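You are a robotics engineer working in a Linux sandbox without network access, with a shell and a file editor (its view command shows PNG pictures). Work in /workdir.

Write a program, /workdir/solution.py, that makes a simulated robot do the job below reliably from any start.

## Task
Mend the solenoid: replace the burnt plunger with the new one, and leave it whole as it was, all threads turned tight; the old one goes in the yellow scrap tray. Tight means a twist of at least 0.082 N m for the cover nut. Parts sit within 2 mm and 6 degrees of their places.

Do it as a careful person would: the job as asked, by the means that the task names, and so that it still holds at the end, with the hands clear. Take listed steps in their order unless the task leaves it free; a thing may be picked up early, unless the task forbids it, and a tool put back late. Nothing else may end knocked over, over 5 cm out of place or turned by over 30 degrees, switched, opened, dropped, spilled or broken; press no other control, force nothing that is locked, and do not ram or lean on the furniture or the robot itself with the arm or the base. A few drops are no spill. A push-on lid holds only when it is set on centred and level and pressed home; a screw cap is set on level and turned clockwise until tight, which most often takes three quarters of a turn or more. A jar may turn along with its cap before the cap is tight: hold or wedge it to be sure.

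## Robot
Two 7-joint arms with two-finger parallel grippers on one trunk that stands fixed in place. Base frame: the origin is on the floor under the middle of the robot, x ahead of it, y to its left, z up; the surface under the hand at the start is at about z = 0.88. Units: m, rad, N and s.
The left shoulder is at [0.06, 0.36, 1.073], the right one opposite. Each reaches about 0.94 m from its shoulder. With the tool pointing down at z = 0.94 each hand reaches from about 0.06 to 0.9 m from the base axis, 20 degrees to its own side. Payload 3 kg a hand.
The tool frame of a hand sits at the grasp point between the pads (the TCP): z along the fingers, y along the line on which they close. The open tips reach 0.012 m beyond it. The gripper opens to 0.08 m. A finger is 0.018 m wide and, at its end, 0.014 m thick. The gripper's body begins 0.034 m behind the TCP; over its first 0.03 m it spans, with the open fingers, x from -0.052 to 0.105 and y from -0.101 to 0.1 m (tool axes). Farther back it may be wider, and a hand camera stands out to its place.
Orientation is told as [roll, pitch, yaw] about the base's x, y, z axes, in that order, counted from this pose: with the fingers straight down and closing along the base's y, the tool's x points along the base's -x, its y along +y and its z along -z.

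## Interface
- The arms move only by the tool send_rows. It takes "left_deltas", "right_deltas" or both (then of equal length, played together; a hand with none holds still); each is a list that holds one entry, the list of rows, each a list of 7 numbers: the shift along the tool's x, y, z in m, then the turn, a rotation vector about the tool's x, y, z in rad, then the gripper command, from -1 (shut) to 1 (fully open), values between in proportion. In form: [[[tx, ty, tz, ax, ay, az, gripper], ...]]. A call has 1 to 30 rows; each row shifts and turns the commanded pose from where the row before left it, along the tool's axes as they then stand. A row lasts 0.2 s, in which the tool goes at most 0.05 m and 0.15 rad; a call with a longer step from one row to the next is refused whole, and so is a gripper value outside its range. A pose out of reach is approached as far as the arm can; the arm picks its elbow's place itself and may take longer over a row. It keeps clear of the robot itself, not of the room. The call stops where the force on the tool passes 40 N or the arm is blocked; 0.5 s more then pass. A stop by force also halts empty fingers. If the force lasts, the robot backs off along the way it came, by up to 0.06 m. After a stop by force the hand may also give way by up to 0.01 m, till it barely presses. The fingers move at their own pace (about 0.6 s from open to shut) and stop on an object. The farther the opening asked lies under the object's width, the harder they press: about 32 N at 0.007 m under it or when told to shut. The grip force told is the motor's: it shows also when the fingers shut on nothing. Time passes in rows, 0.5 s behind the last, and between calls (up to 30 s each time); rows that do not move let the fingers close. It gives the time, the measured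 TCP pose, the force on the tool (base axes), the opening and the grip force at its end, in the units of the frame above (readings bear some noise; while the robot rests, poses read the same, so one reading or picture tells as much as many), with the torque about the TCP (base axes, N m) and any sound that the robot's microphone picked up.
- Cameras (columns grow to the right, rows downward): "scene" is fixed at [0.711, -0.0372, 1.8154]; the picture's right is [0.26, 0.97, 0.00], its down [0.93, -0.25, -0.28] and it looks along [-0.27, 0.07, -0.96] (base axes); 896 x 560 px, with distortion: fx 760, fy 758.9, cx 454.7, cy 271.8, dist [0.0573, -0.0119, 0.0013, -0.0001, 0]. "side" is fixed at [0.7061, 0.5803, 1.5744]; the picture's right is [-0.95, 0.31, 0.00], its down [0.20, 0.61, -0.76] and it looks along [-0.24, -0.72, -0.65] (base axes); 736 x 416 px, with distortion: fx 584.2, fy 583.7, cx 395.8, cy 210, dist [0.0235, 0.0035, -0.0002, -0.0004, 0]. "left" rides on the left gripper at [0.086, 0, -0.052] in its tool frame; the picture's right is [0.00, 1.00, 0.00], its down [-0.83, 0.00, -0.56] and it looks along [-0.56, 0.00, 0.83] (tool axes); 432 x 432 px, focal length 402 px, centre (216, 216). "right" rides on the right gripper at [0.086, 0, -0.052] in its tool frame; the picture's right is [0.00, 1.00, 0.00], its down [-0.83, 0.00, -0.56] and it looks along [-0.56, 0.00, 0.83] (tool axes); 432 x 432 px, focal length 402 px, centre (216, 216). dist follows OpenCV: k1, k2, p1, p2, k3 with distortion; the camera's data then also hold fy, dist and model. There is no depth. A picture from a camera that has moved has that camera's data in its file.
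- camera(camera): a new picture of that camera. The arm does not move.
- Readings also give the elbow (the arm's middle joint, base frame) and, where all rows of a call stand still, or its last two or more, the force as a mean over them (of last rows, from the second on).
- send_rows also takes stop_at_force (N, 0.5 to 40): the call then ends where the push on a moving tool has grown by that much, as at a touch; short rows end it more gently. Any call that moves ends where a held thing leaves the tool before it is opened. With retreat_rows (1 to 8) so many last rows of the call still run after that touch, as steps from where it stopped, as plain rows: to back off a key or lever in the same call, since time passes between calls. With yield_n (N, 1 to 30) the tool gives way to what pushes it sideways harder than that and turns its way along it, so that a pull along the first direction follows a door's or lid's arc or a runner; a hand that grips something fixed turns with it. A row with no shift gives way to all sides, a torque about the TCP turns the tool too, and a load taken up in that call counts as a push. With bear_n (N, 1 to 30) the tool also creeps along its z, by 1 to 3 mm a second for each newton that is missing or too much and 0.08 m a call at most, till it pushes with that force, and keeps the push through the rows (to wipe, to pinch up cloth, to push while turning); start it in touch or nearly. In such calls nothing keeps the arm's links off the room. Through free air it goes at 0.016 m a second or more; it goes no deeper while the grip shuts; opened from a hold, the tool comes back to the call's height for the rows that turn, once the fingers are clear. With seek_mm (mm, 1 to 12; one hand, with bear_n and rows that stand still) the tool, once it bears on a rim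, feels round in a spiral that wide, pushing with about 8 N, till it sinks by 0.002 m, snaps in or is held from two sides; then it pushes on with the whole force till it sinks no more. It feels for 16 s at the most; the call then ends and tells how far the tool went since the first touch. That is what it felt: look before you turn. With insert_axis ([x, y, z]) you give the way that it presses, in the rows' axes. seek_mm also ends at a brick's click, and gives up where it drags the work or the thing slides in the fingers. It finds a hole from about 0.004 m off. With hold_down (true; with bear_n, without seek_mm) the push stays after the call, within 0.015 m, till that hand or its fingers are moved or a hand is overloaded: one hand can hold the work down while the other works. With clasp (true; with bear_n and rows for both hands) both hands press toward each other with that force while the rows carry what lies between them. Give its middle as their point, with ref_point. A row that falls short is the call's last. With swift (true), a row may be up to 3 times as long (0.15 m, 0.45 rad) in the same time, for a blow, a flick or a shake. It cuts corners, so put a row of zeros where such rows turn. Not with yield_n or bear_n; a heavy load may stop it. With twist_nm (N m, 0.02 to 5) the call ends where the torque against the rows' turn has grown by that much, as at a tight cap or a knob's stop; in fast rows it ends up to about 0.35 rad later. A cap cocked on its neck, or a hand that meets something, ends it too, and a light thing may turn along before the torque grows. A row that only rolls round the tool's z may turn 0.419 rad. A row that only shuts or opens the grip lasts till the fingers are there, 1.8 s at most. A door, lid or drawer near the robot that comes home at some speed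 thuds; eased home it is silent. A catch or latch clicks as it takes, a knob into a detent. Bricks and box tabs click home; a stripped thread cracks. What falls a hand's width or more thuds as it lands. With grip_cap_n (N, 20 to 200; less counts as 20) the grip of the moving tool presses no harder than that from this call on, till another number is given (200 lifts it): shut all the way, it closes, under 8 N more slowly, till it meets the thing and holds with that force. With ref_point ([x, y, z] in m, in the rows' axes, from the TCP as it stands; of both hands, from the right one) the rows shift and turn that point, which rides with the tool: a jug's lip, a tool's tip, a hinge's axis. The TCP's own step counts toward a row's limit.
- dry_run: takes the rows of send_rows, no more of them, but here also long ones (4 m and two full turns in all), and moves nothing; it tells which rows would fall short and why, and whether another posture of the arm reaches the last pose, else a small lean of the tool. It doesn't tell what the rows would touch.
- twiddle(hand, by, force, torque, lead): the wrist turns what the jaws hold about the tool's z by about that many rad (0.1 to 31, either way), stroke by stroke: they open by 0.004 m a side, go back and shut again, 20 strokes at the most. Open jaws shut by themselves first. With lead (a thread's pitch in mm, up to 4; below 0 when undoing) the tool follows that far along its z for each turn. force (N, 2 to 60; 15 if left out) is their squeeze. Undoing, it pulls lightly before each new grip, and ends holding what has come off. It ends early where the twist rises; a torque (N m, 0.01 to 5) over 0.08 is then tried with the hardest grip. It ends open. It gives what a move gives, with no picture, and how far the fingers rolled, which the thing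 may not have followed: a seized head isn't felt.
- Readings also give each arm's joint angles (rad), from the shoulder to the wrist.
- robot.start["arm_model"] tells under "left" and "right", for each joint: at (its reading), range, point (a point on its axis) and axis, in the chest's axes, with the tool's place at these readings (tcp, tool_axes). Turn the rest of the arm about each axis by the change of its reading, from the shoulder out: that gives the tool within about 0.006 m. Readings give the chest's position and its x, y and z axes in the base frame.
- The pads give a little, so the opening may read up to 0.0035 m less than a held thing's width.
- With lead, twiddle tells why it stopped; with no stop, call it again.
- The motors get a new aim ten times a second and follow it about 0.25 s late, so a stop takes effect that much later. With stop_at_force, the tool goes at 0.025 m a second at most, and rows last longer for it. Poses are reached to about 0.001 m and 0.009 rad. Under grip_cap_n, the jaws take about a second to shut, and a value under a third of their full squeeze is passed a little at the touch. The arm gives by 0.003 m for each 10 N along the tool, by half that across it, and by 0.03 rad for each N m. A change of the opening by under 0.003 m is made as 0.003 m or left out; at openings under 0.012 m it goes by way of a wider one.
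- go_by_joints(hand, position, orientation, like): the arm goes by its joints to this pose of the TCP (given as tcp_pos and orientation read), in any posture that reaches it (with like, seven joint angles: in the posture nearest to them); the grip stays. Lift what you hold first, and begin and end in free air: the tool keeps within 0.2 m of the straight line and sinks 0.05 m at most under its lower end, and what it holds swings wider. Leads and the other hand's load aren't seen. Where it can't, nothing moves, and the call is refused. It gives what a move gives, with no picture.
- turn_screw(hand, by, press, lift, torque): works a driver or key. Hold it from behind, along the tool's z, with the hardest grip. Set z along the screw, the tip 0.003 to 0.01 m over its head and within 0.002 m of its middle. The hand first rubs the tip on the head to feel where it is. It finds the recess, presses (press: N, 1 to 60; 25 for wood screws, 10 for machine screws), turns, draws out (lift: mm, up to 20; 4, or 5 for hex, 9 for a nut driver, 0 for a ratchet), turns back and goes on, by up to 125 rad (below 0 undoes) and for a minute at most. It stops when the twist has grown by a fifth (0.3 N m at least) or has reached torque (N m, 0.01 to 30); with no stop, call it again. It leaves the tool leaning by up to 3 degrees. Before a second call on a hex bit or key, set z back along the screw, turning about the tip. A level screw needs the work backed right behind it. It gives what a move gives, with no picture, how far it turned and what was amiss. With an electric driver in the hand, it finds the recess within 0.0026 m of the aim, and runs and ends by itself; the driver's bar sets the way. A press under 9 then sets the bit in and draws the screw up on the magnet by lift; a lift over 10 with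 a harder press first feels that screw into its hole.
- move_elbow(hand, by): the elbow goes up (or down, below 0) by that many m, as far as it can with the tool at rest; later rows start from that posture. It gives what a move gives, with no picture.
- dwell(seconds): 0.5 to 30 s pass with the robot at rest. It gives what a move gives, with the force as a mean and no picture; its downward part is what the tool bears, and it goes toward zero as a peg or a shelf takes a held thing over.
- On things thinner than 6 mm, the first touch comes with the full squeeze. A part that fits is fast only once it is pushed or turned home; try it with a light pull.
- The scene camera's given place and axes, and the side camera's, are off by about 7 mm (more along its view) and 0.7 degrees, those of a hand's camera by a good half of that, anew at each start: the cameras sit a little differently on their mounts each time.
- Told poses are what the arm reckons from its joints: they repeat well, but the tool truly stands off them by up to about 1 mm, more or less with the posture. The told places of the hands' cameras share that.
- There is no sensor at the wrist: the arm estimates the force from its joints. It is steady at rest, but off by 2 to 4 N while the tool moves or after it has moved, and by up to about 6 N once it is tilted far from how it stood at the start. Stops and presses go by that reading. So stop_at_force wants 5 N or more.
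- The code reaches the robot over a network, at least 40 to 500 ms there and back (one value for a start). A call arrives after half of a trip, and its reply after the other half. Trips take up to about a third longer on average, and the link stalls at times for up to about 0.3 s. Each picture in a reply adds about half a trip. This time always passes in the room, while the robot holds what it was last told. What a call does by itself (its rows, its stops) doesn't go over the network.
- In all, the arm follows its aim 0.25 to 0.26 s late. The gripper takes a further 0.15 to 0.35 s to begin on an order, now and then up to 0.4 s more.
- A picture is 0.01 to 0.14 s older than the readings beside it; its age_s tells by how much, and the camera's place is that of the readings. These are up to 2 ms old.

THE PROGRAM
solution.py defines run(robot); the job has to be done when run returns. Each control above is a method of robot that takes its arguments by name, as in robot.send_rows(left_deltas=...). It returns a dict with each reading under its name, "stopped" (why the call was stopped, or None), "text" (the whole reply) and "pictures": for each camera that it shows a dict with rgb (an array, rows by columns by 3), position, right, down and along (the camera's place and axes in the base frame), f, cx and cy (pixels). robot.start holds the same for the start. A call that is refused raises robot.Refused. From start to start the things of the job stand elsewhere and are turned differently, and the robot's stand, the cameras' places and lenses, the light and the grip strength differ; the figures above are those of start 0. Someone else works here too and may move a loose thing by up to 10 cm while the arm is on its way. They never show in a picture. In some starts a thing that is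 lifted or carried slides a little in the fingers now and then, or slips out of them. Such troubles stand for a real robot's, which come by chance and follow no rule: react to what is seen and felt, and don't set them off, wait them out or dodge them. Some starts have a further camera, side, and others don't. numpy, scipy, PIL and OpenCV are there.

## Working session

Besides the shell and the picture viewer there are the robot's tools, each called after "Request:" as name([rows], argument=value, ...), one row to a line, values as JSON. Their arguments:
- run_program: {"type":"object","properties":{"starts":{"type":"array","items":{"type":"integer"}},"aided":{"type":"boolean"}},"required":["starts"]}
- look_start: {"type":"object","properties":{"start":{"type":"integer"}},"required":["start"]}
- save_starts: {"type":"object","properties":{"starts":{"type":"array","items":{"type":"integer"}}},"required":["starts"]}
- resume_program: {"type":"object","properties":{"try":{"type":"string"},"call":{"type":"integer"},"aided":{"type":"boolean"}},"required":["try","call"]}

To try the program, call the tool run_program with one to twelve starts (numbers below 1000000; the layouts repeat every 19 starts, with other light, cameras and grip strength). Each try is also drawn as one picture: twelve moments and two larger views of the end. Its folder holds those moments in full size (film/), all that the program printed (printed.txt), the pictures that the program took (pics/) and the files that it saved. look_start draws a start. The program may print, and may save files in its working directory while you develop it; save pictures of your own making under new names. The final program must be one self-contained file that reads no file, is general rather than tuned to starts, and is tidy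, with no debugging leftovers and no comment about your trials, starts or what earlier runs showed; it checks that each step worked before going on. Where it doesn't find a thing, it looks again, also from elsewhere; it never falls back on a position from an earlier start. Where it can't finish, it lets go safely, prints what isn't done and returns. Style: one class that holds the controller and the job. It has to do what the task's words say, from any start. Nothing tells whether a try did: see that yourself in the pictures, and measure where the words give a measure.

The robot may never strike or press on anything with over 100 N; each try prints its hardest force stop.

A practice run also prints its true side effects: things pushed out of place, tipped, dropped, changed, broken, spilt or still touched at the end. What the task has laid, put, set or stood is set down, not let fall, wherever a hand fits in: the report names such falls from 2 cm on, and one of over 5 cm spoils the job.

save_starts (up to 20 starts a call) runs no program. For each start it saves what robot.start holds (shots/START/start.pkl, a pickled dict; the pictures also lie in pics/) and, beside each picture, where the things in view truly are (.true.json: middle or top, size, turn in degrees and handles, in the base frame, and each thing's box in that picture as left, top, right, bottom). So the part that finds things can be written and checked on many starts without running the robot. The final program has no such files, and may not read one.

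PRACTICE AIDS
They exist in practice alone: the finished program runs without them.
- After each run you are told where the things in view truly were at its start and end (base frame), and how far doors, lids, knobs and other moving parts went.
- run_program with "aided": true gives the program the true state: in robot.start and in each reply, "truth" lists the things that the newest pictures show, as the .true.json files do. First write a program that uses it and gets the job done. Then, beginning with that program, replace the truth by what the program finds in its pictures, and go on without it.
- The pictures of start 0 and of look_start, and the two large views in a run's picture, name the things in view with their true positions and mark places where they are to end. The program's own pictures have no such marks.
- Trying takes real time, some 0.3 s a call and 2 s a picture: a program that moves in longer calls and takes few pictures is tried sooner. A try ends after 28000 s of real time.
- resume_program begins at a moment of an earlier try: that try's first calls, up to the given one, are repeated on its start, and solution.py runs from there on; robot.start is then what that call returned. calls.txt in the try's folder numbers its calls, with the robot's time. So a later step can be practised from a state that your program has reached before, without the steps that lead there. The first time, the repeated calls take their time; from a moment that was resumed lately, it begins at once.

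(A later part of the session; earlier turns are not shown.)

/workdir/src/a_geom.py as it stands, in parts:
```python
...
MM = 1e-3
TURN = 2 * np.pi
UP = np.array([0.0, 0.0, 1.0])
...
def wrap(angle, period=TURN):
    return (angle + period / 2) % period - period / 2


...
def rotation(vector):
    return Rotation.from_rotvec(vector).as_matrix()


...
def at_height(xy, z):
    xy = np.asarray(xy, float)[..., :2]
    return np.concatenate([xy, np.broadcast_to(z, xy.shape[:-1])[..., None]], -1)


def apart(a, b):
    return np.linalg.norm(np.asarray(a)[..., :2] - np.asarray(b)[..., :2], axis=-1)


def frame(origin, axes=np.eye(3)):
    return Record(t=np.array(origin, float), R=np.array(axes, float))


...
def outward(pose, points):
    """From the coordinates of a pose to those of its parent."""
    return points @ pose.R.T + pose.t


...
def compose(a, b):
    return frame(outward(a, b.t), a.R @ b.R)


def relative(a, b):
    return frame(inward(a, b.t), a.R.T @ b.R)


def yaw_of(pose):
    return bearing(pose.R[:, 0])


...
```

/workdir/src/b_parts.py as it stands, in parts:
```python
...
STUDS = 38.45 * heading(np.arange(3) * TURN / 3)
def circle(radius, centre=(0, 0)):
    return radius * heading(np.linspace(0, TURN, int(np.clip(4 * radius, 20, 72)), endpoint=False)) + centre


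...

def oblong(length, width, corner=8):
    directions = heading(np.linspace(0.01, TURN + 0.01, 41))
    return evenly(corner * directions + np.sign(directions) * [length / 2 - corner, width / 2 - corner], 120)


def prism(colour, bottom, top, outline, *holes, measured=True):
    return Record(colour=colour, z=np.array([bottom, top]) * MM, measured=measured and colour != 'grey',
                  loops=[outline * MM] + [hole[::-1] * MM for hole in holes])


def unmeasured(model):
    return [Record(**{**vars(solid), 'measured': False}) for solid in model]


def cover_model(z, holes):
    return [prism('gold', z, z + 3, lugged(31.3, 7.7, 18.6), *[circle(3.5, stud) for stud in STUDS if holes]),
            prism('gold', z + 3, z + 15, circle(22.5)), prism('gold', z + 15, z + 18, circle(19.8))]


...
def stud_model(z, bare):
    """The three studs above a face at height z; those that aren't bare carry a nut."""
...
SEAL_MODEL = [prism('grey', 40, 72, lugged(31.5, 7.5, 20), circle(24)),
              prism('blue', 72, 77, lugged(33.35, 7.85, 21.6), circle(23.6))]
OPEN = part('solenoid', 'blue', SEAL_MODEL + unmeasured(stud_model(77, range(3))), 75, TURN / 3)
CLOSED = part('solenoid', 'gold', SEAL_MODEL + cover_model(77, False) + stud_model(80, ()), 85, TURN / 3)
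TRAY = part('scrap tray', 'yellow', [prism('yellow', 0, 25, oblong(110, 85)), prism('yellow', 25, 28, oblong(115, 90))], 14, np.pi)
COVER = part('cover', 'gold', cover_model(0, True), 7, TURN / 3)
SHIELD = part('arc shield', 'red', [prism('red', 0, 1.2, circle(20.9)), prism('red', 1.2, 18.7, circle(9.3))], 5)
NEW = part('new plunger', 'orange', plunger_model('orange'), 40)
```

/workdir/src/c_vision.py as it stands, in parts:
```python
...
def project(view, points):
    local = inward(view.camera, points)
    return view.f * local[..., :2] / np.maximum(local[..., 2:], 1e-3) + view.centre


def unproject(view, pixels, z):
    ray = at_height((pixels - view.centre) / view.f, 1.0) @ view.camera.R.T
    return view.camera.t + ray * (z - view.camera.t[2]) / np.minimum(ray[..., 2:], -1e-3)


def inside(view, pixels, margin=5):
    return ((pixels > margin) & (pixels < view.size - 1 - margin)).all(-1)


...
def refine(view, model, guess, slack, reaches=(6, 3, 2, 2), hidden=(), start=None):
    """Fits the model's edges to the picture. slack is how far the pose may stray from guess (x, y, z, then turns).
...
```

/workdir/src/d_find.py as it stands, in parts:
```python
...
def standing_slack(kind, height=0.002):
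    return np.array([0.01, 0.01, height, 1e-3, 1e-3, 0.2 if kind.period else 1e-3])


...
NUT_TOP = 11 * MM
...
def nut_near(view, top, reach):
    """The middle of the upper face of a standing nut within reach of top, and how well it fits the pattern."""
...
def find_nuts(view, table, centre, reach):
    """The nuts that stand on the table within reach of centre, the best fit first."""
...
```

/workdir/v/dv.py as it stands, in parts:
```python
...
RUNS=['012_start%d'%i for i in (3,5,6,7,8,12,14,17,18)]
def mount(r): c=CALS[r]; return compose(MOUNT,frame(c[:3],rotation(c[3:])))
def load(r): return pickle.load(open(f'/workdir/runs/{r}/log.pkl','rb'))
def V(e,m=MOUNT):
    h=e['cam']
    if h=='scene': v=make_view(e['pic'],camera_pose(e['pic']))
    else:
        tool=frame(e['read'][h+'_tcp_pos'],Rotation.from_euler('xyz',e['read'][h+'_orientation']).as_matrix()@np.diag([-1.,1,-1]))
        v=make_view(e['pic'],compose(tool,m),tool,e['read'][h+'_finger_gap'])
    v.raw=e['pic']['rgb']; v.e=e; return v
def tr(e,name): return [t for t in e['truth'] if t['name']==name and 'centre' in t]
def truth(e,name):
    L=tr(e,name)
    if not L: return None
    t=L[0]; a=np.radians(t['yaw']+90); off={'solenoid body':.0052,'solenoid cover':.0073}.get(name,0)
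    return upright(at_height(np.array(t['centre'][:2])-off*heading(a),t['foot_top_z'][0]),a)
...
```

View /workdir/my/m.png

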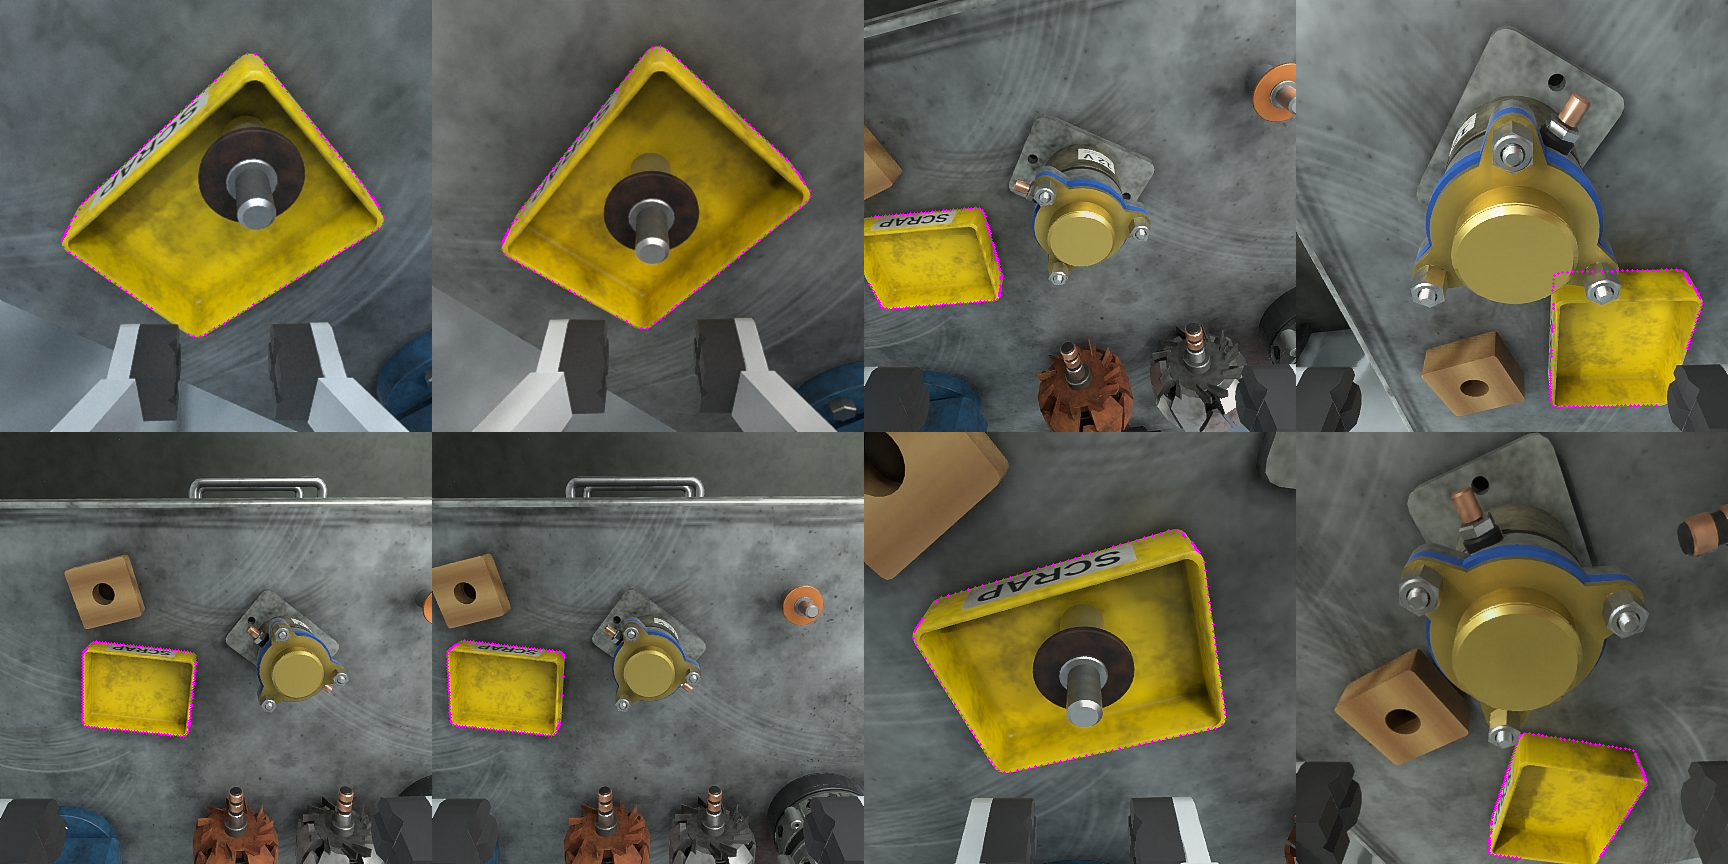

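```bash
cd /workdir/src && sed -i "s/\[prism('yellow', 0, 25, oblong(110, 85)), prism('yellow', 25, 28, oblong(115, 90))\]/[prism('yellow', 0, 27, oblong(115, 90))]/; s/corner=8/corner=6/" b_parts.py && cd ../v && cat > t4.py <<'E'
from dv import *
import collections
Q=collections.defaultdict(list)
for r in RUNS:
    for e in load(r):
        if e['tag'] in('left cover nut','far cover nut','over cover nut','far arc shield','survey','left solenoid cover','far solenoid cover'):
            v=V(e,mount(r)); N=find_nuts(v,.88,unproject(v,v.centre,.88),.2); T=[t for t in tr(e,'cover nut') if t['centre'][2]<.89 and inside(v,project(v,np.array(t['centre'])),25) and project(v,np.array(t['centre']))[1]<315]
            for t in T:
                n=min(N,key=lambda n:apart(n.t,t['centre'])) if N else None
                Q[e['tag']].append([n.quality,apart(n.t,t['centre'])*1e3,np.degrees(wrap(yaw_of(n)-np.radians(t['yaw']+30),TURN/6))] if n and apart(n.t,t['centre'])<.004 else [0,0,0])
            for n in N:
                if all(apart(n.t,t['centre'])>.005 for t in tr(e,'cover nut')): Q['false'].append([n.quality,0,0]); print('false',r,e['tag'],round(n.quality,2),n.t)
for k,a in Q.items(): a=np.array(a); print(k,len(a),np.percentile(a[:,0],[0,10,50,100]),np.percentile(a[:,1],[50,100]),np.sort(abs(a[:,2]))[-6:],np.median(a[:,2]))
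E
python3 t4.py; cat > t5.py <<'E'
from dv import *
def studs(v,pose,closed,bare,hidden):
    m=unmeasured(SEAL_MODEL+(cover_model(77,False) if closed else []))+stud_model(80 if closed else 77,bare)
    return refine(v,m,pose,np.array([.0006,.0006,1e-5,1e-5,1e-5,.015]),(4,3,2),hidden)
def hull(kind,pose): return [outward(pose,np.vstack([at_height(s.loops[0]*1.05,z) for z in s.z])) for s in kind.model]
NUT=Record(model=[prism('grey',0,11,circle(7))])
for r in RUNS:
    log=load(r)
    for i,e in enumerate(log):
        if not e['tag'].startswith('in '): continue
        name=e['tag'][3:]; v=V(log[i-2],mount(r)); vb=V(log[i-1],mount(r)); vi=V(e,mount(r)); g=truth(log[i-2],'solenoid body'); kind={'new plunger':NEW,'arc shield':SHIELD,'solenoid cover':COVER,'cover nut':NUT}[name]
        zt={'new plunger':.065,'arc shield':.022,'solenoid cover':.0175,'cover nut':.0155}[name]; vg=V(log[i-4],mount(r)); zt=vg.tool.t[2]-.88
        guess=compose(v.tool,frame([0,0,zt],np.diag([-1.,1,-1])))
        if kind is NUT: top,q=nut_near(v,outward(guess,NUT_TOP*UP),.004); h=frame(top-NUT_TOP*UP,guess.R)
        else:
            if kind is COVER: guess=frame(guess.t,guess.R@rotation(np.pi*UP))
            h=refine(v,kind.model,guess,np.array([.002,.002,.001,.005,.005,.1 if kind is COVER else .001]),(10,6,3,2)); q=h.quality
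        H=hull(kind,h); s=refine(v,(CLOSED if kind is NUT else OPEN).model,g,standing_slack(OPEN),(10,6,3,2),H); k=int(np.argmin(apart(outward(s,at_height(STUDS*MM,0)),vi.tool.t)))
        st=studs(v,s,kind is NUT,[k] if kind is NUT else range(3),H); rel=relative(v.tool,h); tgt=outward(st,at_height(STUDS[k]*MM,0)) if kind is NUT else st.t
        off=lambda w:((outward(w.tool,rel.t)-tgt)@w.tool.R)[:2]*1e3
        print(r[4:].ljust(7),name.ljust(14),'z %.4f'%vi.tool.t[2],'hand',rel.t*1e3-[0,0,zt*1e3],'q %.2f %.2f %.2f'%(q,s.quality,st.quality),'studs-seal',(st.t-s.t)[:2]*1e3,'off before',off(vb),'in',off(vi),'yaw %.1f'%np.degrees(wrap(yaw_of(compose(vb.tool,rel))-yaw_of(st),TURN/3)) if kind is COVER else '')
E
python3 t5.py | sort -k2,3 -s
```

```text
false 012_start3 survey 0.77 [0.41 0.08 0.88]
false 012_start3 survey 0.73 [0.6  0.05 0.88]
false 012_start3 survey 0.65 [ 0.53 -0.07  0.88]
false 012_start3 survey 0.78 [0.41 0.08 0.88]
false 012_start3 survey 0.73 [0.6  0.05 0.88]
false 012_start3 survey 0.65 [0.38 0.04 0.88]
false 012_start3 survey 0.63 [0.36 0.22 0.88]
false 012_start3 survey 0.76 [0.52 0.36 0.88]
false 012_start3 survey 0.74 [0.6  0.05 0.88]
false 012_start3 survey 0.67 [0.37 0.05 0.88]
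false 012_start3 survey 0.66 [0.38 0.04 0.88]
false 012_start3 survey 0.65 [0.44 0.16 0.88]
false 012_start3 survey 0.77 [0.45 0.15 0.88]
false 012_start3 survey 0.75 [0.52 0.36 0.88]
false 012_start3 survey 0.67 [0.58 0.43 0.88]
false 012_start3 survey 0.64 [0.51 0.09 0.88]
false 012_start3 survey 0.63 [0.39 0.27 0.88]
false 012_start3 survey 0.63 [0.25 0.44 0.88]
false 012_start3 survey 0.62 [0.51 0.43 0.88]
false 012_start3 survey 0.78 [0.52 0.36 0.88]
false 012_start3 survey 0.76 [0.45 0.15 0.88]
false 012_start3 survey 0.69 [0.58 0.43 0.88]
false 012_start3 survey 0.63 [0.38 0.26 0.88]
false 012_start3 survey 0.63 [0.52 0.28 0.88]
false 012_start3 survey 0.63 [0.45 0.34 0.88]
false 012_start3 survey 0.63 [0.63 0.27 0.88]
false 012_start3 survey 0.73 [0.52 0.36 0.88]
false 012_start3 survey 0.7 [0.58 0.43 0.88]
false 012_start3 survey 0.68 [0.46 0.24 0.88]
false 012_start3 survey 0.66 [0.38 0.56 0.88]
false 012_start3 survey 0.63 [0.63 0.28 0.88]
false 012_start3 survey 0.63 [0.51 0.43 0.88]
false 012_start3 survey 0.62 [0.63 0.48 0.88]
false 012_start3 left cover nut 0.62 [0.36 0.26 0.88]
false 012_start3 far solenoid cover 0.82 [0.45 0.16 0.88]
false 012_start3 far solenoid cover 0.63 [0.51 0.09 0.88]
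false 012_start3 left solenoid cover 0.89 [0.33 0.34 0.88]
false 012_start3 left solenoid cover 0.85 [0.39 0.35 0.88]
false 012_start3 left solenoid cover 0.78 [0.36 0.4  0.88]
false 012_start3 far arc shield 0.82 [0.45 0.16 0.88]
false 012_start3 far arc shield 0.63 [0.51 0.09 0.88]
false 012_start3 far arc shield 0.83 [0.4  0.34 0.88]
false 012_start3 far arc shield 0.7 [0.52 0.37 0.88]
false 012_start3 far arc shield 0.62 [0.48 0.34 0.88]
false 012_start3 far solenoid cover 0.88 [0.33 0.34 0.88]
false 012_start3 far solenoid cover 0.85 [0.36 0.4  0.88]
false 012_start3 far solenoid cover 0.83 [0.39 0.34 0.88]
false 012_start3 far solenoid cover 0.64 [0.29 0.39 0.88]
false 012_start3 far cover nut 0.78 [0.45 0.16 0.88]
false 012_start3 far cover nut 0.75 [0.51 0.36 0.88]
false 012_start3 far cover nut 0.63 [0.45 0.25 0.88]
false 012_start3 far cover nut 0.72 [0.52 0.36 0.88]
false 012_start5 survey 0.73 [0.75 0.1  0.88]
false 012_start5 survey 0.66 [ 0.8  -0.05  0.88]
false 012_start5 survey 0.63 [0.71 0.02 0.88]
false 012_start5 survey 0.63 [0.49 0.14 0.88]
false 012_start5 survey 0.81 [0.63 0.16 0.88]
false 012_start5 survey 0.72 [0.75 0.1  0.88]
false 012_start5 survey 0.68 [0.81 0.3  0.88]
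false 012_start5 survey 0.81 [0.63 0.16 0.88]
false 012_start5 survey 0.73 [0.75 0.11 0.88]
false 012_start5 survey 0.64 [0.6  0.06 0.88]
false 012_start5 survey 0.78 [0.63 0.16 0.88]
false 012_start5 survey 0.78 [0.81 0.37 0.88]
false 012_start5 survey 0.74 [0.67 0.41 0.88]
false 012_start5 survey 0.73 [0.75 0.11 0.88]
false 012_start5 survey 0.68 [0.8  0.39 0.88]
false 012_start5 survey 0.66 [0.53 0.09 0.88]
false 012_start5 survey 0.62 [0.59 0.44 0.88]
false 012_start5 survey 0.62 [0.62 0.27 0.88]
false 012_start5 survey 0.76 [0.81 0.35 0.88]
false 012_start5 survey 0.75 [0.67 0.41 0.88]
false 012_start5 survey 0.74 [0.63 0.17 0.88]
false 012_start5 survey 0.69 [0.61 0.29 0.88]
false 012_start5 survey 0.69 [0.8  0.38 0.88]
false 012_start5 survey 0.64 [0.81 0.41 0.88]
false 012_start5 survey 0.64 [0.54 0.31 0.88]
false 012_start5 survey 0.63 [0.67 0.48 0.88]
false 012_start5 survey 0.62 [0.59 0.2  0.88]
false 012_start5 survey 0.78 [0.67 0.41 0.88]
false 012_start5 survey 0.73 [0.81 0.32 0.88]
false 012_start5 survey 0.68 [0.8  0.37 0.88]
false 012_start5 survey 0.66 [0.66 0.26 0.88]
false 012_start5 survey 0.65 [0.65 0.57 0.88]
false 012_start5 survey 0.64 [0.54 0.31 0.88]
false 012_start5 survey 0.64 [0.52 0.6  0.88]
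false 012_start5 survey 0.62 [0.74 0.48 0.88]
false 012_start5 survey 0.62 [0.61 0.4  0.88]
false 012_start5 left cover nut 0.77 [0.63 0.17 0.88]
false 012_start5 left cover nut 0.74 [0.66 0.4  0.88]
false 012_start5 far solenoid cover 0.82 [0.63 0.16 0.88]
false 012_start5 far solenoid cover 0.68 [0.81 0.1  0.88]
false 012_start5 far solenoid cover 0.65 [0.75 0.1  0.88]
false 012_start5 far solenoid cover 0.65 [ 0.77 -0.16  0.88]
false 012_start5 left solenoid cover 0.85 [0.64 0.34 0.88]
false 012_start5 left solenoid cover 0.85 [0.67 0.39 0.88]
false 012_start5 left solenoid cover 0.82 [0.61 0.39 0.88]
false 012_start5 left solenoid cover 0.69 [0.67 0.41 0.88]
false 012_start5 far arc shield 0.82 [0.63 0.16 0.88]
false 012_start5 far arc shield 0.67 [0.82 0.1  0.88]
false 012_start5 far arc shield 0.67 [ 0.77 -0.16  0.88]
false 012_start5 far arc shield 0.65 [0.75 0.1  0.88]
false 012_start5 far arc shield 0.81 [0.6  0.39 0.88]
false 012_start5 far arc shield 0.8 [0.67 0.39 0.88]
false 012_start5 far arc shield 0.72 [0.66 0.41 0.88]
false 012_start5 far arc shield 0.69 [0.64 0.33 0.88]
false 012_start5 far arc shield 0.67 [0.53 0.36 0.88]
false 012_start5 far solenoid cover 0.87 [0.67 0.39 0.88]
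false 012_start5 far solenoid cover 0.86 [0.64 0.33 0.88]
false 012_start5 far solenoid cover 0.83 [0.61 0.39 0.88]
false 012_start5 far solenoid cover 0.72 [0.67 0.41 0.88]
false 012_start6 survey 0.79 [0.66 0.19 0.88]
false 012_start6 survey 0.7 [0.85 0.2  0.88]
false 012_start6 survey 0.63 [0.74 0.04 0.88]
false 012_start6 survey 0.79 [0.66 0.19 0.88]
false 012_start6 survey 0.71 [0.85 0.2  0.88]
false 012_start6 survey 0.64 [0.74 0.04 0.88]
false 012_start6 survey 0.62 [0.71 0.38 0.88]
false 012_start6 survey 0.7 [0.85 0.21 0.88]
false 012_start6 survey 0.63 [0.68 0.18 0.88]
false 012_start6 survey 0.77 [0.71 0.25 0.88]
false 012_start6 survey 0.77 [0.77 0.51 0.88]
false 012_start6 survey 0.71 [0.85 0.21 0.88]
false 012_start6 survey 0.66 [0.78 0.43 0.88]
false 012_start6 survey 0.77 [0.77 0.51 0.88]
false 012_start6 survey 0.74 [0.71 0.25 0.88]
false 012_start6 survey 0.69 [0.84 0.58 0.88]
false 012_start6 survey 0.64 [0.88 0.42 0.88]
false 012_start6 survey 0.64 [0.76 0.58 0.88]
false 012_start6 survey 0.62 [0.64 0.42 0.88]
false 012_start6 survey 0.76 [0.77 0.51 0.88]
false 012_start6 survey 0.71 [0.84 0.58 0.88]
false 012_start6 survey 0.64 [0.76 0.58 0.88]
false 012_start6 survey 0.64 [0.88 0.42 0.88]
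false 012_start6 survey 0.64 [0.71 0.5  0.88]
false 012_start6 survey 0.64 [0.78 0.59 0.88]
false 012_start6 left cover nut 0.7 [0.76 0.51 0.88]
false 012_start6 far solenoid cover 0.82 [0.71 0.26 0.88]
false 012_start6 far solenoid cover 0.63 [0.74 0.05 0.88]
false 012_start6 left solenoid cover 0.87 [0.68 0.57 0.88]
false 012_start6 left solenoid cover 0.8 [0.75 0.56 0.88]
false 012_start6 left solenoid cover 0.77 [0.72 0.62 0.88]
false 012_start6 far arc shield 0.81 [0.71 0.26 0.88]
false 012_start6 far arc shield 0.65 [0.63 0.19 0.88]
false 012_start6 far arc shield 0.64 [0.65 0.14 0.88]
false 012_start6 far arc shield 0.62 [0.74 0.05 0.88]
false 012_start6 far arc shield 0.88 [0.68 0.56 0.88]
false 012_start6 far arc shield 0.86 [0.71 0.62 0.88]
false 012_start6 far arc shield 0.64 [0.63 0.61 0.88]
false 012_start6 far solenoid cover 0.87 [0.68 0.56 0.88]
false 012_start6 far solenoid cover 0.82 [0.72 0.62 0.88]
false 012_start6 far solenoid cover 0.71 [0.75 0.56 0.88]
false 012_start6 far solenoid cover 0.65 [0.77 0.52 0.88]
false 012_start6 far solenoid cover 0.63 [0.71 0.51 0.88]
false 012_start6 far cover nut 0.72 [0.77 0.51 0.88]
false 012_start6 far cover nut 0.68 [0.83 0.58 0.88]
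false 012_start7 survey 0.7 [0.8  0.1  0.88]
false 012_start7 survey 0.68 [0.72 0.02 0.88]
false 012_start7 survey 0.66 [ 0.73 -0.02  0.88]
false 012_start7 survey 0.65 [0.9  0.   0.88]
false 012_start7 survey 0.62 [0.74 0.04 0.88]
false 012_start7 survey 0.72 [0.8  0.1  0.88]
false 012_start7 survey 0.71 [0.71 0.11 0.88]
false 012_start7 survey 0.68 [0.74 0.1  0.88]
false 012_start7 survey 0.67 [0.58 0.09 0.88]
false 012_start7 survey 0.66 [0.7  0.11 0.88]
false 012_start7 survey 0.65 [0.79 0.18 0.88]
false 012_start7 survey 0.65 [0.66 0.29 0.88]
false 012_start7 survey 0.63 [ 0.73 -0.02  0.88]
false 012_start7 survey 0.78 [0.72 0.11 0.88]
false 012_start7 survey 0.71 [0.8  0.11 0.88]
false 012_start7 survey 0.66 [0.58 0.09 0.88]
false 012_start7 survey 0.65 [0.87 0.02 0.88]
false 012_start7 survey 0.64 [0.66 0.29 0.88]
false 012_start7 survey 0.63 [0.86 0.3  0.88]
false 012_start7 survey 0.63 [ 0.73 -0.02  0.88]
false 012_start7 survey 0.78 [0.86 0.38 0.88]
false 012_start7 survey 0.78 [0.72 0.11 0.88]
false 012_start7 survey 0.76 [0.72 0.41 0.88]
false 012_start7 survey 0.74 [0.85 0.4  0.88]
false 012_start7 survey 0.71 [0.8  0.11 0.88]
false 012_start7 survey 0.66 [0.58 0.09 0.88]
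false 012_start7 survey 0.64 [0.86 0.28 0.88]
false 012_start7 survey 0.64 [0.64 0.19 0.88]
false 012_start7 survey 0.64 [0.65 0.15 0.88]
false 012_start7 survey 0.77 [0.86 0.35 0.88]
false 012_start7 survey 0.75 [0.72 0.41 0.88]
false 012_start7 survey 0.75 [0.72 0.11 0.88]
false 012_start7 survey 0.7 [0.8  0.11 0.88]
false 012_start7 survey 0.7 [0.85 0.39 0.88]
false 012_start7 survey 0.69 [0.79 0.48 0.88]
false 012_start7 survey 0.63 [0.66 0.3  0.88]
false 012_start7 survey 0.62 [0.72 0.48 0.88]
false 012_start7 survey 0.77 [0.72 0.41 0.88]
false 012_start7 survey 0.75 [0.86 0.33 0.88]
false 012_start7 survey 0.72 [0.85 0.38 0.88]
false 012_start7 survey 0.67 [0.79 0.48 0.88]
false 012_start7 survey 0.63 [0.64 0.2  0.88]
false 012_start7 survey 0.63 [0.73 0.48 0.88]
false 012_start7 survey 0.63 [0.66 0.4  0.88]
false 012_start7 survey 0.62 [0.86 0.41 0.88]
false 012_start8 survey 0.81 [0.63 0.14 0.88]
false 012_start8 survey 0.73 [0.8  0.05 0.88]
false 012_start8 survey 0.71 [ 0.73 -0.07  0.88]
false 012_start8 survey 0.63 [ 0.69 -0.06  0.88]
false 012_start8 survey 0.8 [0.63 0.14 0.88]
false 012_start8 survey 0.74 [0.8  0.05 0.88]
false 012_start8 survey 0.72 [ 0.73 -0.07  0.88]
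false 012_start8 survey 0.67 [0.69 0.21 0.88]
false 012_start8 survey 0.65 [0.66 0.24 0.88]
false 012_start8 survey 0.78 [0.87 0.32 0.88]
false 012_start8 survey 0.74 [0.63 0.14 0.88]
false 012_start8 survey 0.74 [0.72 0.36 0.88]
false 012_start8 survey 0.74 [0.8  0.06 0.88]
false 012_start8 survey 0.66 [0.86 0.35 0.88]
false 012_start8 survey 0.65 [0.58 0.04 0.88]
false 012_start8 survey 0.77 [0.72 0.36 0.88]
false 012_start8 survey 0.76 [0.87 0.3  0.88]
false 012_start8 survey 0.75 [0.63 0.14 0.88]
false 012_start8 survey 0.68 [0.86 0.37 0.88]
false 012_start8 survey 0.65 [0.86 0.34 0.88]
false 012_start8 survey 0.64 [0.58 0.26 0.88]
false 012_start8 survey 0.63 [0.66 0.25 0.88]
false 012_start8 survey 0.73 [0.72 0.36 0.88]
false 012_start8 survey 0.73 [0.87 0.28 0.88]
false 012_start8 survey 0.72 [0.63 0.14 0.88]
false 012_start8 survey 0.65 [0.86 0.33 0.88]
false 012_start8 survey 0.65 [0.59 0.26 0.88]
false 012_start8 survey 0.65 [0.86 0.36 0.88]
false 012_start8 survey 0.63 [0.79 0.43 0.88]
false 012_start8 survey 0.63 [0.72 0.43 0.88]
false 012_start8 survey 0.72 [0.72 0.36 0.88]
false 012_start8 survey 0.69 [0.87 0.26 0.88]
false 012_start8 survey 0.67 [0.66 0.25 0.88]
false 012_start8 survey 0.67 [0.73 0.44 0.88]
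false 012_start8 survey 0.65 [0.83 0.58 0.88]
false 012_start8 survey 0.65 [0.86 0.32 0.88]
false 012_start8 survey 0.65 [0.57 0.55 0.88]
false 012_start8 survey 0.64 [0.71 0.44 0.88]
false 012_start8 survey 0.64 [0.59 0.27 0.88]
false 012_start8 survey 0.62 [0.79 0.43 0.88]
false 012_start8 left cover nut 0.68 [0.71 0.36 0.88]
false 012_start8 far solenoid cover 0.79 [0.63 0.14 0.88]
false 012_start8 far solenoid cover 0.7 [0.71 0.11 0.88]
false 012_start8 left solenoid cover 0.85 [0.65 0.4  0.88]
false 012_start8 left solenoid cover 0.76 [0.7  0.44 0.88]
false 012_start8 left solenoid cover 0.73 [0.71 0.38 0.88]
false 012_start8 left solenoid cover 0.63 [0.73 0.38 0.88]
false 012_start8 far arc shield 0.79 [0.63 0.14 0.88]
false 012_start8 far arc shield 0.69 [0.71 0.11 0.88]
false 012_start8 far arc shield 0.68 [0.58 0.06 0.88]
false 012_start8 far arc shield 0.87 [0.64 0.39 0.88]
false 012_start8 far arc shield 0.73 [0.63 0.14 0.88]
false 012_start8 far solenoid cover 0.87 [0.65 0.39 0.88]
false 012_start8 far solenoid cover 0.82 [0.7  0.43 0.88]
false 012_start8 far solenoid cover 0.71 [0.71 0.37 0.88]
false 012_start8 far solenoid cover 0.68 [0.73 0.37 0.88]
false 012_start8 far cover nut 0.74 [0.71 0.36 0.88]
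false 012_start8 far cover nut 0.65 [0.65 0.24 0.88]
false 012_start8 far cover nut 0.7 [0.72 0.36 0.88]
false 012_start8 over cover nut 0.72 [0.71 0.35 0.88]
false 012_start8 far cover nut 0.71 [0.71 0.36 0.88]
false 012_start8 far cover nut 0.66 [0.77 0.43 0.88]
false 012_start12 survey 0.71 [0.8  0.2  0.88]
false 012_start12 survey 0.63 [0.61 0.23 0.88]
false 012_start12 survey 0.63 [0.73 0.08 0.88]
false 012_start12 survey 0.73 [0.8  0.2  0.88]
false 012_start12 survey 0.69 [0.58 0.31 0.88]
false 012_start12 survey 0.66 [0.63 0.23 0.88]
false 012_start12 survey 0.66 [0.73 0.08 0.88]
false 012_start12 survey 0.63 [0.57 0.2  0.88]
false 012_start12 survey 0.63 [0.64 0.31 0.88]
false 012_start12 survey 0.79 [0.58 0.31 0.88]
false 012_start12 survey 0.76 [0.72 0.51 0.88]
false 012_start12 survey 0.73 [0.8  0.21 0.88]
false 012_start12 survey 0.68 [0.57 0.2  0.88]
false 012_start12 survey 0.63 [0.65 0.48 0.88]
false 012_start12 survey 0.62 [0.66 0.4  0.88]
false 012_start12 survey 0.78 [0.58 0.31 0.88]
false 012_start12 survey 0.77 [0.72 0.51 0.88]
false 012_start12 survey 0.7 [0.78 0.58 0.88]
false 012_start12 survey 0.63 [0.71 0.58 0.88]
false 012_start12 survey 0.62 [0.65 0.5  0.88]
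false 012_start12 survey 0.76 [0.72 0.51 0.88]
false 012_start12 survey 0.74 [0.58 0.31 0.88]
false 012_start12 survey 0.72 [0.78 0.58 0.88]
false 012_start12 survey 0.66 [0.65 0.5  0.88]
false 012_start12 survey 0.66 [0.66 0.39 0.88]
false 012_start12 survey 0.65 [0.58 0.41 0.88]
false 012_start12 survey 0.64 [0.71 0.58 0.88]
false 012_start12 survey 0.64 [0.65 0.49 0.88]
false 012_start12 survey 0.63 [0.66 0.4  0.88]
false 012_start12 survey 0.62 [0.59 0.43 0.88]
false 012_start12 survey 0.75 [0.72 0.51 0.88]
false 012_start12 survey 0.68 [0.78 0.58 0.88]
false 012_start12 survey 0.66 [0.58 0.71 0.88]
false 012_start12 survey 0.64 [0.71 0.59 0.88]
false 012_start12 survey 0.64 [0.66 0.4  0.88]
false 012_start12 survey 0.63 [0.65 0.5  0.88]
false 012_start12 survey 0.62 [0.72 0.59 0.88]
false 012_start12 far solenoid cover 0.82 [0.58 0.31 0.88]
false 012_start12 far solenoid cover 0.68 [0.8  0.21 0.88]
false 012_start12 far solenoid cover 0.65 [0.72 0.09 0.88]
false 012_start12 far solenoid cover 0.65 [0.58 0.2  0.88]
false 012_start12 far solenoid cover 0.64 [0.57 0.2  0.88]
false 012_start12 far solenoid cover 0.63 [0.85 0.16 0.88]
false 012_start12 left solenoid cover 0.89 [0.66 0.55 0.88]
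false 012_start12 left solenoid cover 0.88 [0.63 0.5  0.88]
false 012_start12 left solenoid cover 0.8 [0.6  0.56 0.88]
false 012_start12 left solenoid cover 0.69 [0.71 0.52 0.88]
false 012_start12 far arc shield 0.82 [0.58 0.31 0.88]
false 012_start12 far arc shield 0.65 [0.87 0.25 0.88]
false 012_start12 far arc shield 0.62 [0.57 0.21 0.88]
false 012_start12 far arc shield 0.83 [0.6  0.56 0.88]
false 012_start12 far arc shield 0.71 [0.56 0.59 0.88]
false 012_start12 far arc shield 0.7 [0.77 0.59 0.88]
false 012_start12 far arc shield 0.69 [0.62 0.5  0.88]
false 012_start12 far arc shield 0.68 [0.66 0.55 0.88]
false 012_start12 far solenoid cover 0.88 [0.63 0.5  0.88]
false 012_start12 far solenoid cover 0.88 [0.67 0.55 0.88]
false 012_start12 far solenoid cover 0.83 [0.6  0.56 0.88]
false 012_start12 far solenoid cover 0.74 [0.72 0.52 0.88]
false 012_start12 far cover nut 0.62 [0.56 0.41 0.88]
false 012_start14 survey 0.73 [0.56 0.24 0.88]
false 012_start14 survey 0.67 [0.68 0.03 0.88]
false 012_start14 survey 0.67 [0.66 0.29 0.88]
false 012_start14 survey 0.66 [0.75 0.16 0.88]
false 012_start14 survey 0.64 [0.73 0.14 0.88]
false 012_start14 survey 0.64 [0.39 0.37 0.88]
false 012_start14 survey 0.63 [0.53 0.14 0.88]
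false 012_start14 survey 0.63 [0.72 0.13 0.88]
false 012_start14 survey 0.63 [0.41 0.35 0.88]
false 012_start14 survey 0.7 [0.67 0.46 0.88]
false 012_start14 survey 0.68 [0.75 0.16 0.88]
false 012_start14 survey 0.66 [0.53 0.14 0.88]
false 012_start14 survey 0.78 [0.55 0.32 0.88]
false 012_start14 survey 0.73 [0.67 0.46 0.88]
false 012_start14 survey 0.68 [0.73 0.53 0.88]
false 012_start14 survey 0.67 [0.75 0.16 0.88]
false 012_start14 survey 0.64 [0.61 0.51 0.88]
false 012_start14 survey 0.63 [0.53 0.36 0.88]
false 012_start14 survey 0.78 [0.55 0.33 0.88]
false 012_start14 survey 0.71 [0.67 0.46 0.88]
false 012_start14 survey 0.67 [0.53 0.36 0.88]
false 012_start14 survey 0.67 [0.6  0.45 0.88]
false 012_start14 survey 0.64 [0.66 0.59 0.88]
false 012_start14 survey 0.64 [0.6  0.44 0.88]
false 012_start14 survey 0.63 [0.73 0.53 0.88]
false 012_start14 survey 0.74 [0.55 0.33 0.88]
false 012_start14 survey 0.72 [0.73 0.53 0.88]
false 012_start14 survey 0.7 [0.67 0.46 0.88]
false 012_start14 survey 0.64 [0.66 0.53 0.88]
false 012_start14 survey 0.62 [0.53 0.66 0.88]
false 012_start14 survey 0.62 [0.61 0.35 0.88]
false 012_start14 survey 0.77 [0.67 0.46 0.88]
false 012_start14 survey 0.68 [0.68 0.71 0.88]
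false 012_start14 survey 0.67 [0.39 0.68 0.88]
false 012_start14 survey 0.66 [0.59 0.5  0.88]
false 012_start14 survey 0.65 [0.73 0.54 0.88]
false 012_start14 survey 0.65 [0.54 0.61 0.88]
false 012_start14 survey 0.64 [0.53 0.37 0.88]
false 012_start14 survey 0.64 [0.64 0.59 0.88]
false 012_start14 survey 0.63 [0.67 0.54 0.88]
false 012_start14 far solenoid cover 0.82 [0.55 0.32 0.88]
false 012_start14 far solenoid cover 0.73 [0.68 0.04 0.88]
false 012_start14 far solenoid cover 0.7 [0.75 0.16 0.88]
false 012_start14 far solenoid cover 0.69 [0.53 0.15 0.88]
false 012_start14 far solenoid cover 0.67 [0.65 0.19 0.88]
false 012_start14 far solenoid cover 0.65 [0.52 0.16 0.88]
false 012_start14 left solenoid cover 0.88 [0.59 0.58 0.88]
false 012_start14 left solenoid cover 0.87 [0.55 0.53 0.88]
false 012_start14 left solenoid cover 0.78 [0.53 0.59 0.88]
false 012_start14 far arc shield 0.83 [0.55 0.33 0.88]
false 012_start14 far arc shield 0.69 [0.53 0.15 0.88]
false 012_start14 far arc shield 0.64 [0.52 0.16 0.88]
false 012_start14 far arc shield 0.86 [0.6  0.58 0.88]
false 012_start14 far arc shield 0.66 [0.73 0.55 0.88]
false 012_start14 far arc shield 0.65 [0.63 0.63 0.88]
false 012_start17 survey 0.78 [ 0.59 -0.02  0.88]
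false 012_start17 survey 0.65 [ 0.83 -0.03  0.88]
false 012_start17 survey 0.64 [ 0.56 -0.24  0.88]
false 012_start17 survey 0.78 [ 0.59 -0.02  0.88]
false 012_start17 survey 0.74 [ 0.74 -0.04  0.88]
false 012_start17 survey 0.67 [0.82 0.16 0.88]
false 012_start17 survey 0.67 [0.77 0.18 0.88]
false 012_start17 survey 0.64 [0.58 0.11 0.88]
false 012_start17 survey 0.64 [ 0.84 -0.17  0.88]
false 012_start17 survey 0.63 [0.77 0.19 0.88]
false 012_start17 survey 0.63 [0.45 0.15 0.88]
false 012_start17 survey 0.63 [0.47 0.18 0.88]
false 012_start17 survey 0.73 [ 0.74 -0.04  0.88]
false 012_start17 survey 0.71 [0.77 0.19 0.88]
false 012_start17 survey 0.67 [0.47 0.23 0.88]
false 012_start17 survey 0.63 [0.58 0.11 0.88]
false 012_start17 survey 0.63 [ 0.8  -0.09  0.88]
false 012_start17 survey 0.63 [0.54 0.25 0.88]
false 012_start17 survey 0.62 [0.58 0.15 0.88]
false 012_start17 survey 0.77 [0.65 0.04 0.88]
false 012_start17 survey 0.73 [0.77 0.19 0.88]
false 012_start17 survey 0.73 [ 0.74 -0.03  0.88]
false 012_start17 survey 0.65 [0.58 0.11 0.88]
false 012_start17 survey 0.65 [0.56 0.1  0.88]
false 012_start17 survey 0.64 [0.58 0.13 0.88]
false 012_start17 survey 0.77 [0.65 0.04 0.88]
false 012_start17 survey 0.68 [0.77 0.2  0.88]
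false 012_start17 survey 0.67 [0.58 0.12 0.88]
false 012_start17 survey 0.67 [0.5  0.41 0.88]
false 012_start17 survey 0.64 [0.7  0.06 0.88]
false 012_start17 survey 0.63 [0.45 0.39 0.88]
false 012_start17 survey 0.67 [0.77 0.2  0.88]
false 012_start17 survey 0.67 [0.58 0.12 0.88]
false 012_start17 survey 0.66 [0.5  0.45 0.88]
false 012_start17 survey 0.65 [0.47 0.47 0.88]
false 012_start17 survey 0.64 [0.45 0.44 0.88]
false 012_start17 survey 0.64 [0.69 0.15 0.88]
false 012_start17 left cover nut 0.68 [0.69 0.15 0.88]
false 012_start17 far solenoid cover 0.83 [0.65 0.04 0.88]
false 012_start17 far solenoid cover 0.66 [ 0.57 -0.23  0.88]
false 012_start17 far solenoid cover 0.65 [0.7  0.05 0.88]
false 012_start17 far solenoid cover 0.64 [ 0.74 -0.03  0.88]
false 012_start17 far solenoid cover 0.64 [ 0.67 -0.15  0.88]
false 012_start17 far solenoid cover 0.63 [ 0.73 -0.18  0.88]
false 012_start17 left solenoid cover 0.86 [0.76 0.29 0.88]
false 012_start17 left solenoid cover 0.86 [0.7  0.3  0.88]
false 012_start17 left solenoid cover 0.8 [0.74 0.35 0.88]
false 012_start17 far arc shield 0.83 [0.65 0.04 0.88]
false 012_start17 far arc shield 0.65 [0.7  0.05 0.88]
false 012_start17 far arc shield 0.65 [ 0.57 -0.23  0.88]
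false 012_start17 far arc shield 0.64 [ 0.75 -0.03  0.88]
false 012_start17 far arc shield 0.64 [ 0.67 -0.15  0.88]
false 012_start17 far arc shield 0.85 [0.77 0.29 0.88]
false 012_start17 far arc shield 0.84 [0.71 0.3  0.88]
false 012_start17 far arc shield 0.83 [0.74 0.35 0.88]
false 012_start17 far arc shield 0.75 [0.78 0.21 0.88]
false 012_start17 far arc shield 0.7 [0.91 0.25 0.88]
false 012_start17 far arc shield 0.69 [0.82 0.36 0.88]
false 012_start17 far solenoid cover 0.87 [0.76 0.29 0.88]
false 012_start17 far solenoid cover 0.86 [0.7  0.29 0.88]
false 012_start17 far solenoid cover 0.85 [0.74 0.35 0.88]
false 012_start17 far solenoid cover 0.66 [0.77 0.21 0.88]
false 012_start17 far cover nut 0.71 [0.89 0.23 0.88]
false 012_start17 far cover nut 0.68 [0.69 0.15 0.88]
false 012_start17 over cover nut 0.64 [0.69 0.15 0.88]
false 012_start17 far cover nut 0.63 [0.75 0.27 0.88]
false 012_start17 far cover nut 0.67 [0.9  0.24 0.88]
false 012_start18 survey 0.8 [0.72 0.21 0.88]
false 012_start18 survey 0.71 [0.85 0.2  0.88]
false 012_start18 survey 0.62 [ 0.68 -0.01  0.88]
false 012_start18 survey 0.72 [0.85 0.2  0.88]
false 012_start18 survey 0.66 [0.91 0.4  0.88]
false 012_start18 survey 0.63 [0.92 0.12 0.88]
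false 012_start18 survey 0.62 [0.83 0.22 0.88]
false 012_start18 survey 0.78 [0.92 0.48 0.88]
false 012_start18 survey 0.76 [0.73 0.3  0.88]
false 012_start18 survey 0.74 [0.77 0.51 0.88]
false 012_start18 survey 0.71 [0.9  0.5  0.88]
false 012_start18 survey 0.69 [0.85 0.21 0.88]
false 012_start18 survey 0.64 [0.76 0.36 0.88]
false 012_start18 survey 0.63 [0.91 0.39 0.88]
false 012_start18 survey 0.77 [0.92 0.46 0.88]
false 012_start18 survey 0.77 [0.73 0.3  0.88]
false 012_start18 survey 0.75 [0.77 0.51 0.88]
false 012_start18 survey 0.7 [0.85 0.21 0.88]
false 012_start18 survey 0.66 [0.9  0.49 0.88]
false 012_start18 survey 0.66 [0.84 0.58 0.88]
false 012_start18 survey 0.65 [0.91 0.37 0.88]
false 012_start18 survey 0.64 [0.77 0.58 0.88]
false 012_start18 survey 0.77 [0.77 0.51 0.88]
false 012_start18 survey 0.75 [0.73 0.3  0.88]
false 012_start18 survey 0.74 [0.92 0.44 0.88]
false 012_start18 survey 0.71 [0.9  0.48 0.88]
false 012_start18 survey 0.68 [0.91 0.51 0.88]
false 012_start18 survey 0.66 [0.84 0.58 0.88]
false 012_start18 survey 0.64 [0.71 0.56 0.88]
false 012_start18 survey 0.63 [0.88 0.64 0.88]
false 012_start18 survey 0.62 [0.71 0.4  0.88]
false 012_start18 survey 0.78 [0.77 0.51 0.88]
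false 012_start18 survey 0.72 [0.92 0.42 0.88]
false 012_start18 survey 0.69 [0.9  0.47 0.88]
false 012_start18 survey 0.68 [0.84 0.58 0.88]
false 012_start18 survey 0.67 [0.63 0.71 0.88]
false 012_start18 survey 0.65 [0.91 0.51 0.88]
false 012_start18 survey 0.65 [0.62 0.7  0.88]
false 012_start18 survey 0.63 [0.71 0.49 0.88]
false 012_start18 survey 0.63 [0.77 0.58 0.88]
false 012_start18 survey 0.62 [0.64 0.41 0.88]
false 012_start18 left cover nut 0.72 [0.76 0.5  0.88]
false 012_start18 left cover nut 0.75 [0.73 0.3  0.88]
false 012_start18 left cover nut 0.71 [0.77 0.5  0.88]
false 012_start18 far solenoid cover 0.82 [0.73 0.3  0.88]
false 012_start18 far solenoid cover 0.66 [0.85 0.21 0.88]
false 012_start18 left solenoid cover 0.86 [0.61 0.46 0.88]
false 012_start18 left solenoid cover 0.83 [0.62 0.52 0.88]
false 012_start18 left solenoid cover 0.8 [0.67 0.49 0.88]
false 012_start18 far arc shield 0.83 [0.73 0.3  0.88]
false 012_start18 far arc shield 0.66 [0.85 0.21 0.88]
false 012_start18 far arc shield 0.64 [0.9  0.16 0.88]
false 497 [0.62 0.63 0.68 0.89] [0. 0.] [0. 0. 0. 0. 0. 0.] 0.0
left cover nut 36 [0.   0.84 0.87 0.91] [1.19 3.55] [6.  6.5 7.  7.  7.5 7.5] 3.999999999999999
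far arc shield 8 [0.87 0.87 0.88 0.9 ] [0.91 2.23] [2.5 3.  4.  4.5 7.5 8. ] -2.750000000000017
far solenoid cover 6 [0.84 0.85 0.89 0.91] [0.59 2.59] [0.5 1.  3.5 3.5 6.5 7.5] -3.500000000000021
far cover nut 24 [0.83 0.87 0.9  0.92] [0.75 2.17] [6.  6.  6.  6.5 7.  7.5] 3.5000000000000018
over cover nut 16 [0.82 0.83 0.85 0.89] [0.95 2.61] [6.  6.5 6.5 7.  7.5 8.5] 4.749999999999984
start3  arc shield     z 0.9701 hand [ 0.83 -0.01 -0.13] q 1.00 0.98 0.82 studs-seal [ 0.05 -0.43] off before [1.54 0.09] in [ 1.54 -0.14] 
start5  arc shield     z 0.9877 hand [ 0.57  0.11 -0.14] q 1.00 0.39 0.30 studs-seal [-0.01 -0.37] off before [1.14 0.65] in [0.56 0.61] 
start6  arc shield     z 0.9703 hand [-0.8  -0.21  0.13] q 0.78 0.97 0.65 studs-seal [-0.5  -0.15] off before [-1.42 -0.74] in [-1.17 -0.75] 
start8  arc shield     z 0.9705 hand [-0.3   0.03  0.1 ] q 0.93 0.94 0.60 studs-seal [-0.65 -0.24] off before [0.23 0.34] in [-0.21  0.5 ] 
start3  cover nut      z 0.9812 hand [ 0.42  0.01 -0.  ] q 0.65 0.72 0.20 studs-seal [ 0.02 -0.31] off before [-0.03  0.53] in [0.3  0.37] 
start3  cover nut      z 0.9887 hand [-0.45 -0.01 -0.  ] q 0.56 0.97 0.47 studs-seal [-0.03 -0.09] off before [0.94 0.15] in [0.92 0.09] 
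start5  cover nut      z 0.9910 hand [-0.22 -0.12  0.  ] q 0.61 0.62 0.20 studs-seal [ 0.1  -0.04] off before [ 2.28 -2.96] in [ 2.45 -3.03] 
start6  cover nut      z 0.9823 hand [-0.37  0.37  0.  ] q 0.67 0.63 0.15 studs-seal [ 0.04 -0.2 ] off before [-1.99  0.67] in [-1.48  0.13] 
start8  cover nut      z 0.9816 hand [1.8  0.01 0.  ] q 0.50 0.70 0.50 studs-seal [ 0.04 -0.4 ] off before [1.24 0.48] in [1.35 0.59] 
start8  cover nut      z 0.9816 hand [ 2.8  -0.04  0.  ] q 0.63 0.82 0.55 studs-seal [-0.26  0.08] off before [ 2.92 -0.29] in [ 1.89 -0.19] 
start8  cover nut      z 0.9812 hand [0.74 0.04 0.  ] q 0.69 0.65 0.12 studs-seal [-0.15 -0.32] off before [ 1.55 -1.87] in [ 1.15 -0.26] 
start3  new plunger    z 0.9833 hand [-1.53 -0.02  0.05] q 0.72 0.98 0.97 studs-seal [0.24 0.18] off before [-0.76 -0.84] in [-0.76 -0.57] 
start5  new plunger    z 0.9690 hand [ 1.06 -0.16  0.29] q 0.87 1.00 0.85 studs-seal [-0.39 -0.24] off before [1.46 0.97] in [1.37 0.9 ] 
start6  new plunger    z 0.9696 hand [ 0.28 -0.04 -0.08] q 0.72 0.97 0.93 studs-seal [-0.32 -0.07] off before [ 0.23 -0.69] in [ 0.12 -0.45] 
start8  new plunger    z 0.9945 hand [ 1.46 -0.09  0.39] q 0.80 0.96 0.80 studs-seal [-0.62 -0.2 ] off before [2.93 0.94] in [2.46 0.51] 
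start3  solenoid cover z 0.9749 hand [1.07 0.07 0.32] q 0.64 1.00 0.47 studs-seal [-0.03 -0.56] off before [ 1.1  -0.71] in [ 1.13 -0.37] yaw 0.7
start5  solenoid cover z 0.9939 hand [-0.29  0.06  0.35] q 0.93 0.47 0.25 studs-seal [-0.09 -0.12] off before [-0.29 -1.63] in [-1.21 -0.88] yaw 0.3
start6  solenoid cover z 0.9737 hand [ 1.03 -0.09 -0.34] q 0.62 0.96 0.68 studs-seal [-0.75 -0.74] off before [ 0.46 -0.57] in [ 0.4  -1.27] yaw -0.5
start8  solenoid cover z 0.9742 hand [ 0.2  -0.01  0.59] q 0.85 0.91 0.53 studs-seal [-0.56 -0.37] off before [-0.26  0.35] in [ 0.19 -0.29] yaw -0.3
start12 arc shield     z 0.9704 hand [-0.71 -0.13 -0.44] q 1.00 0.97 0.68 studs-seal [0.39 0.26] off before [-1.06 -0.22] in [-0.63 -0.03] 
start17 arc shield     z 0.9701 hand [1.59 0.14 0.58] q 1.00 0.96 0.72 studs-seal [0.67 0.06] off before [0.35 0.57] in [0.16 0.73] 
start12 cover nut      z 0.9880 hand [ 1.2 -0.  -0. ] q 0.66 0.94 0.60 studs-seal [-0.11  0.22] off before [1.73 0.42] in [ 1.34 -0.17] 
start17 cover nut      z 0.9820 hand [ 4.   -0.09 -0.  ] q 0.56 0.88 0.15 studs-seal [ 0.04 -0.05] off before [ 3.65 -1.74] in [ 2.87 -1.48] 
start17 cover nut      z 0.9815 hand [2.99 0.31 0.  ] q 0.58 0.95 0.57 studs-seal [-0.04 -0.24] off before [ 2.75 -1.95] in [ 2.77 -1.93] 
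start17 cover nut      z 0.9812 hand [ 1.82  0.09 -0.  ] q 0.66 0.85 0.50 studs-seal [-0.02  0.07] off before [ 3.34 -0.02] in [ 2.85 -0.13] 
start12 new plunger    z 0.9713 hand [0.73 0.06 0.35] q 0.93 0.97 0.90 studs-seal [0.36 0.24] off before [ 0.2  -0.16] in [0.21 0.1 ] 
start14 new plunger    z 0.9682 hand [0.16 0.19 0.54] q 0.86 0.97 0.82 studs-seal [-0.54 -0.31] off before [ 0.69 -0.37] in [ 1.03 -0.07] 
start17 new plunger    z 0.9697 hand [1.46 0.39 1.05] q 0.83 0.97 0.93 studs-seal [0.66 0.18] off before [0.67 1.05] in [1.   0.76] 
start12 solenoid cover z 0.9756 hand [ 0.13 -0.04  0.4 ] q 0.75 0.97 0.55 studs-seal [0.38 0.01] off before [0.08 0.41] in [ 0.23 -0.11] yaw 0.4
start17 solenoid cover z 0.9893 hand [1.52 0.08 1.19] q 0.77 0.99 0.47 studs-seal [ 0.32 -0.13] off before [-0.6   1.12] in [-0.15  0.55] yaw 1.5
```

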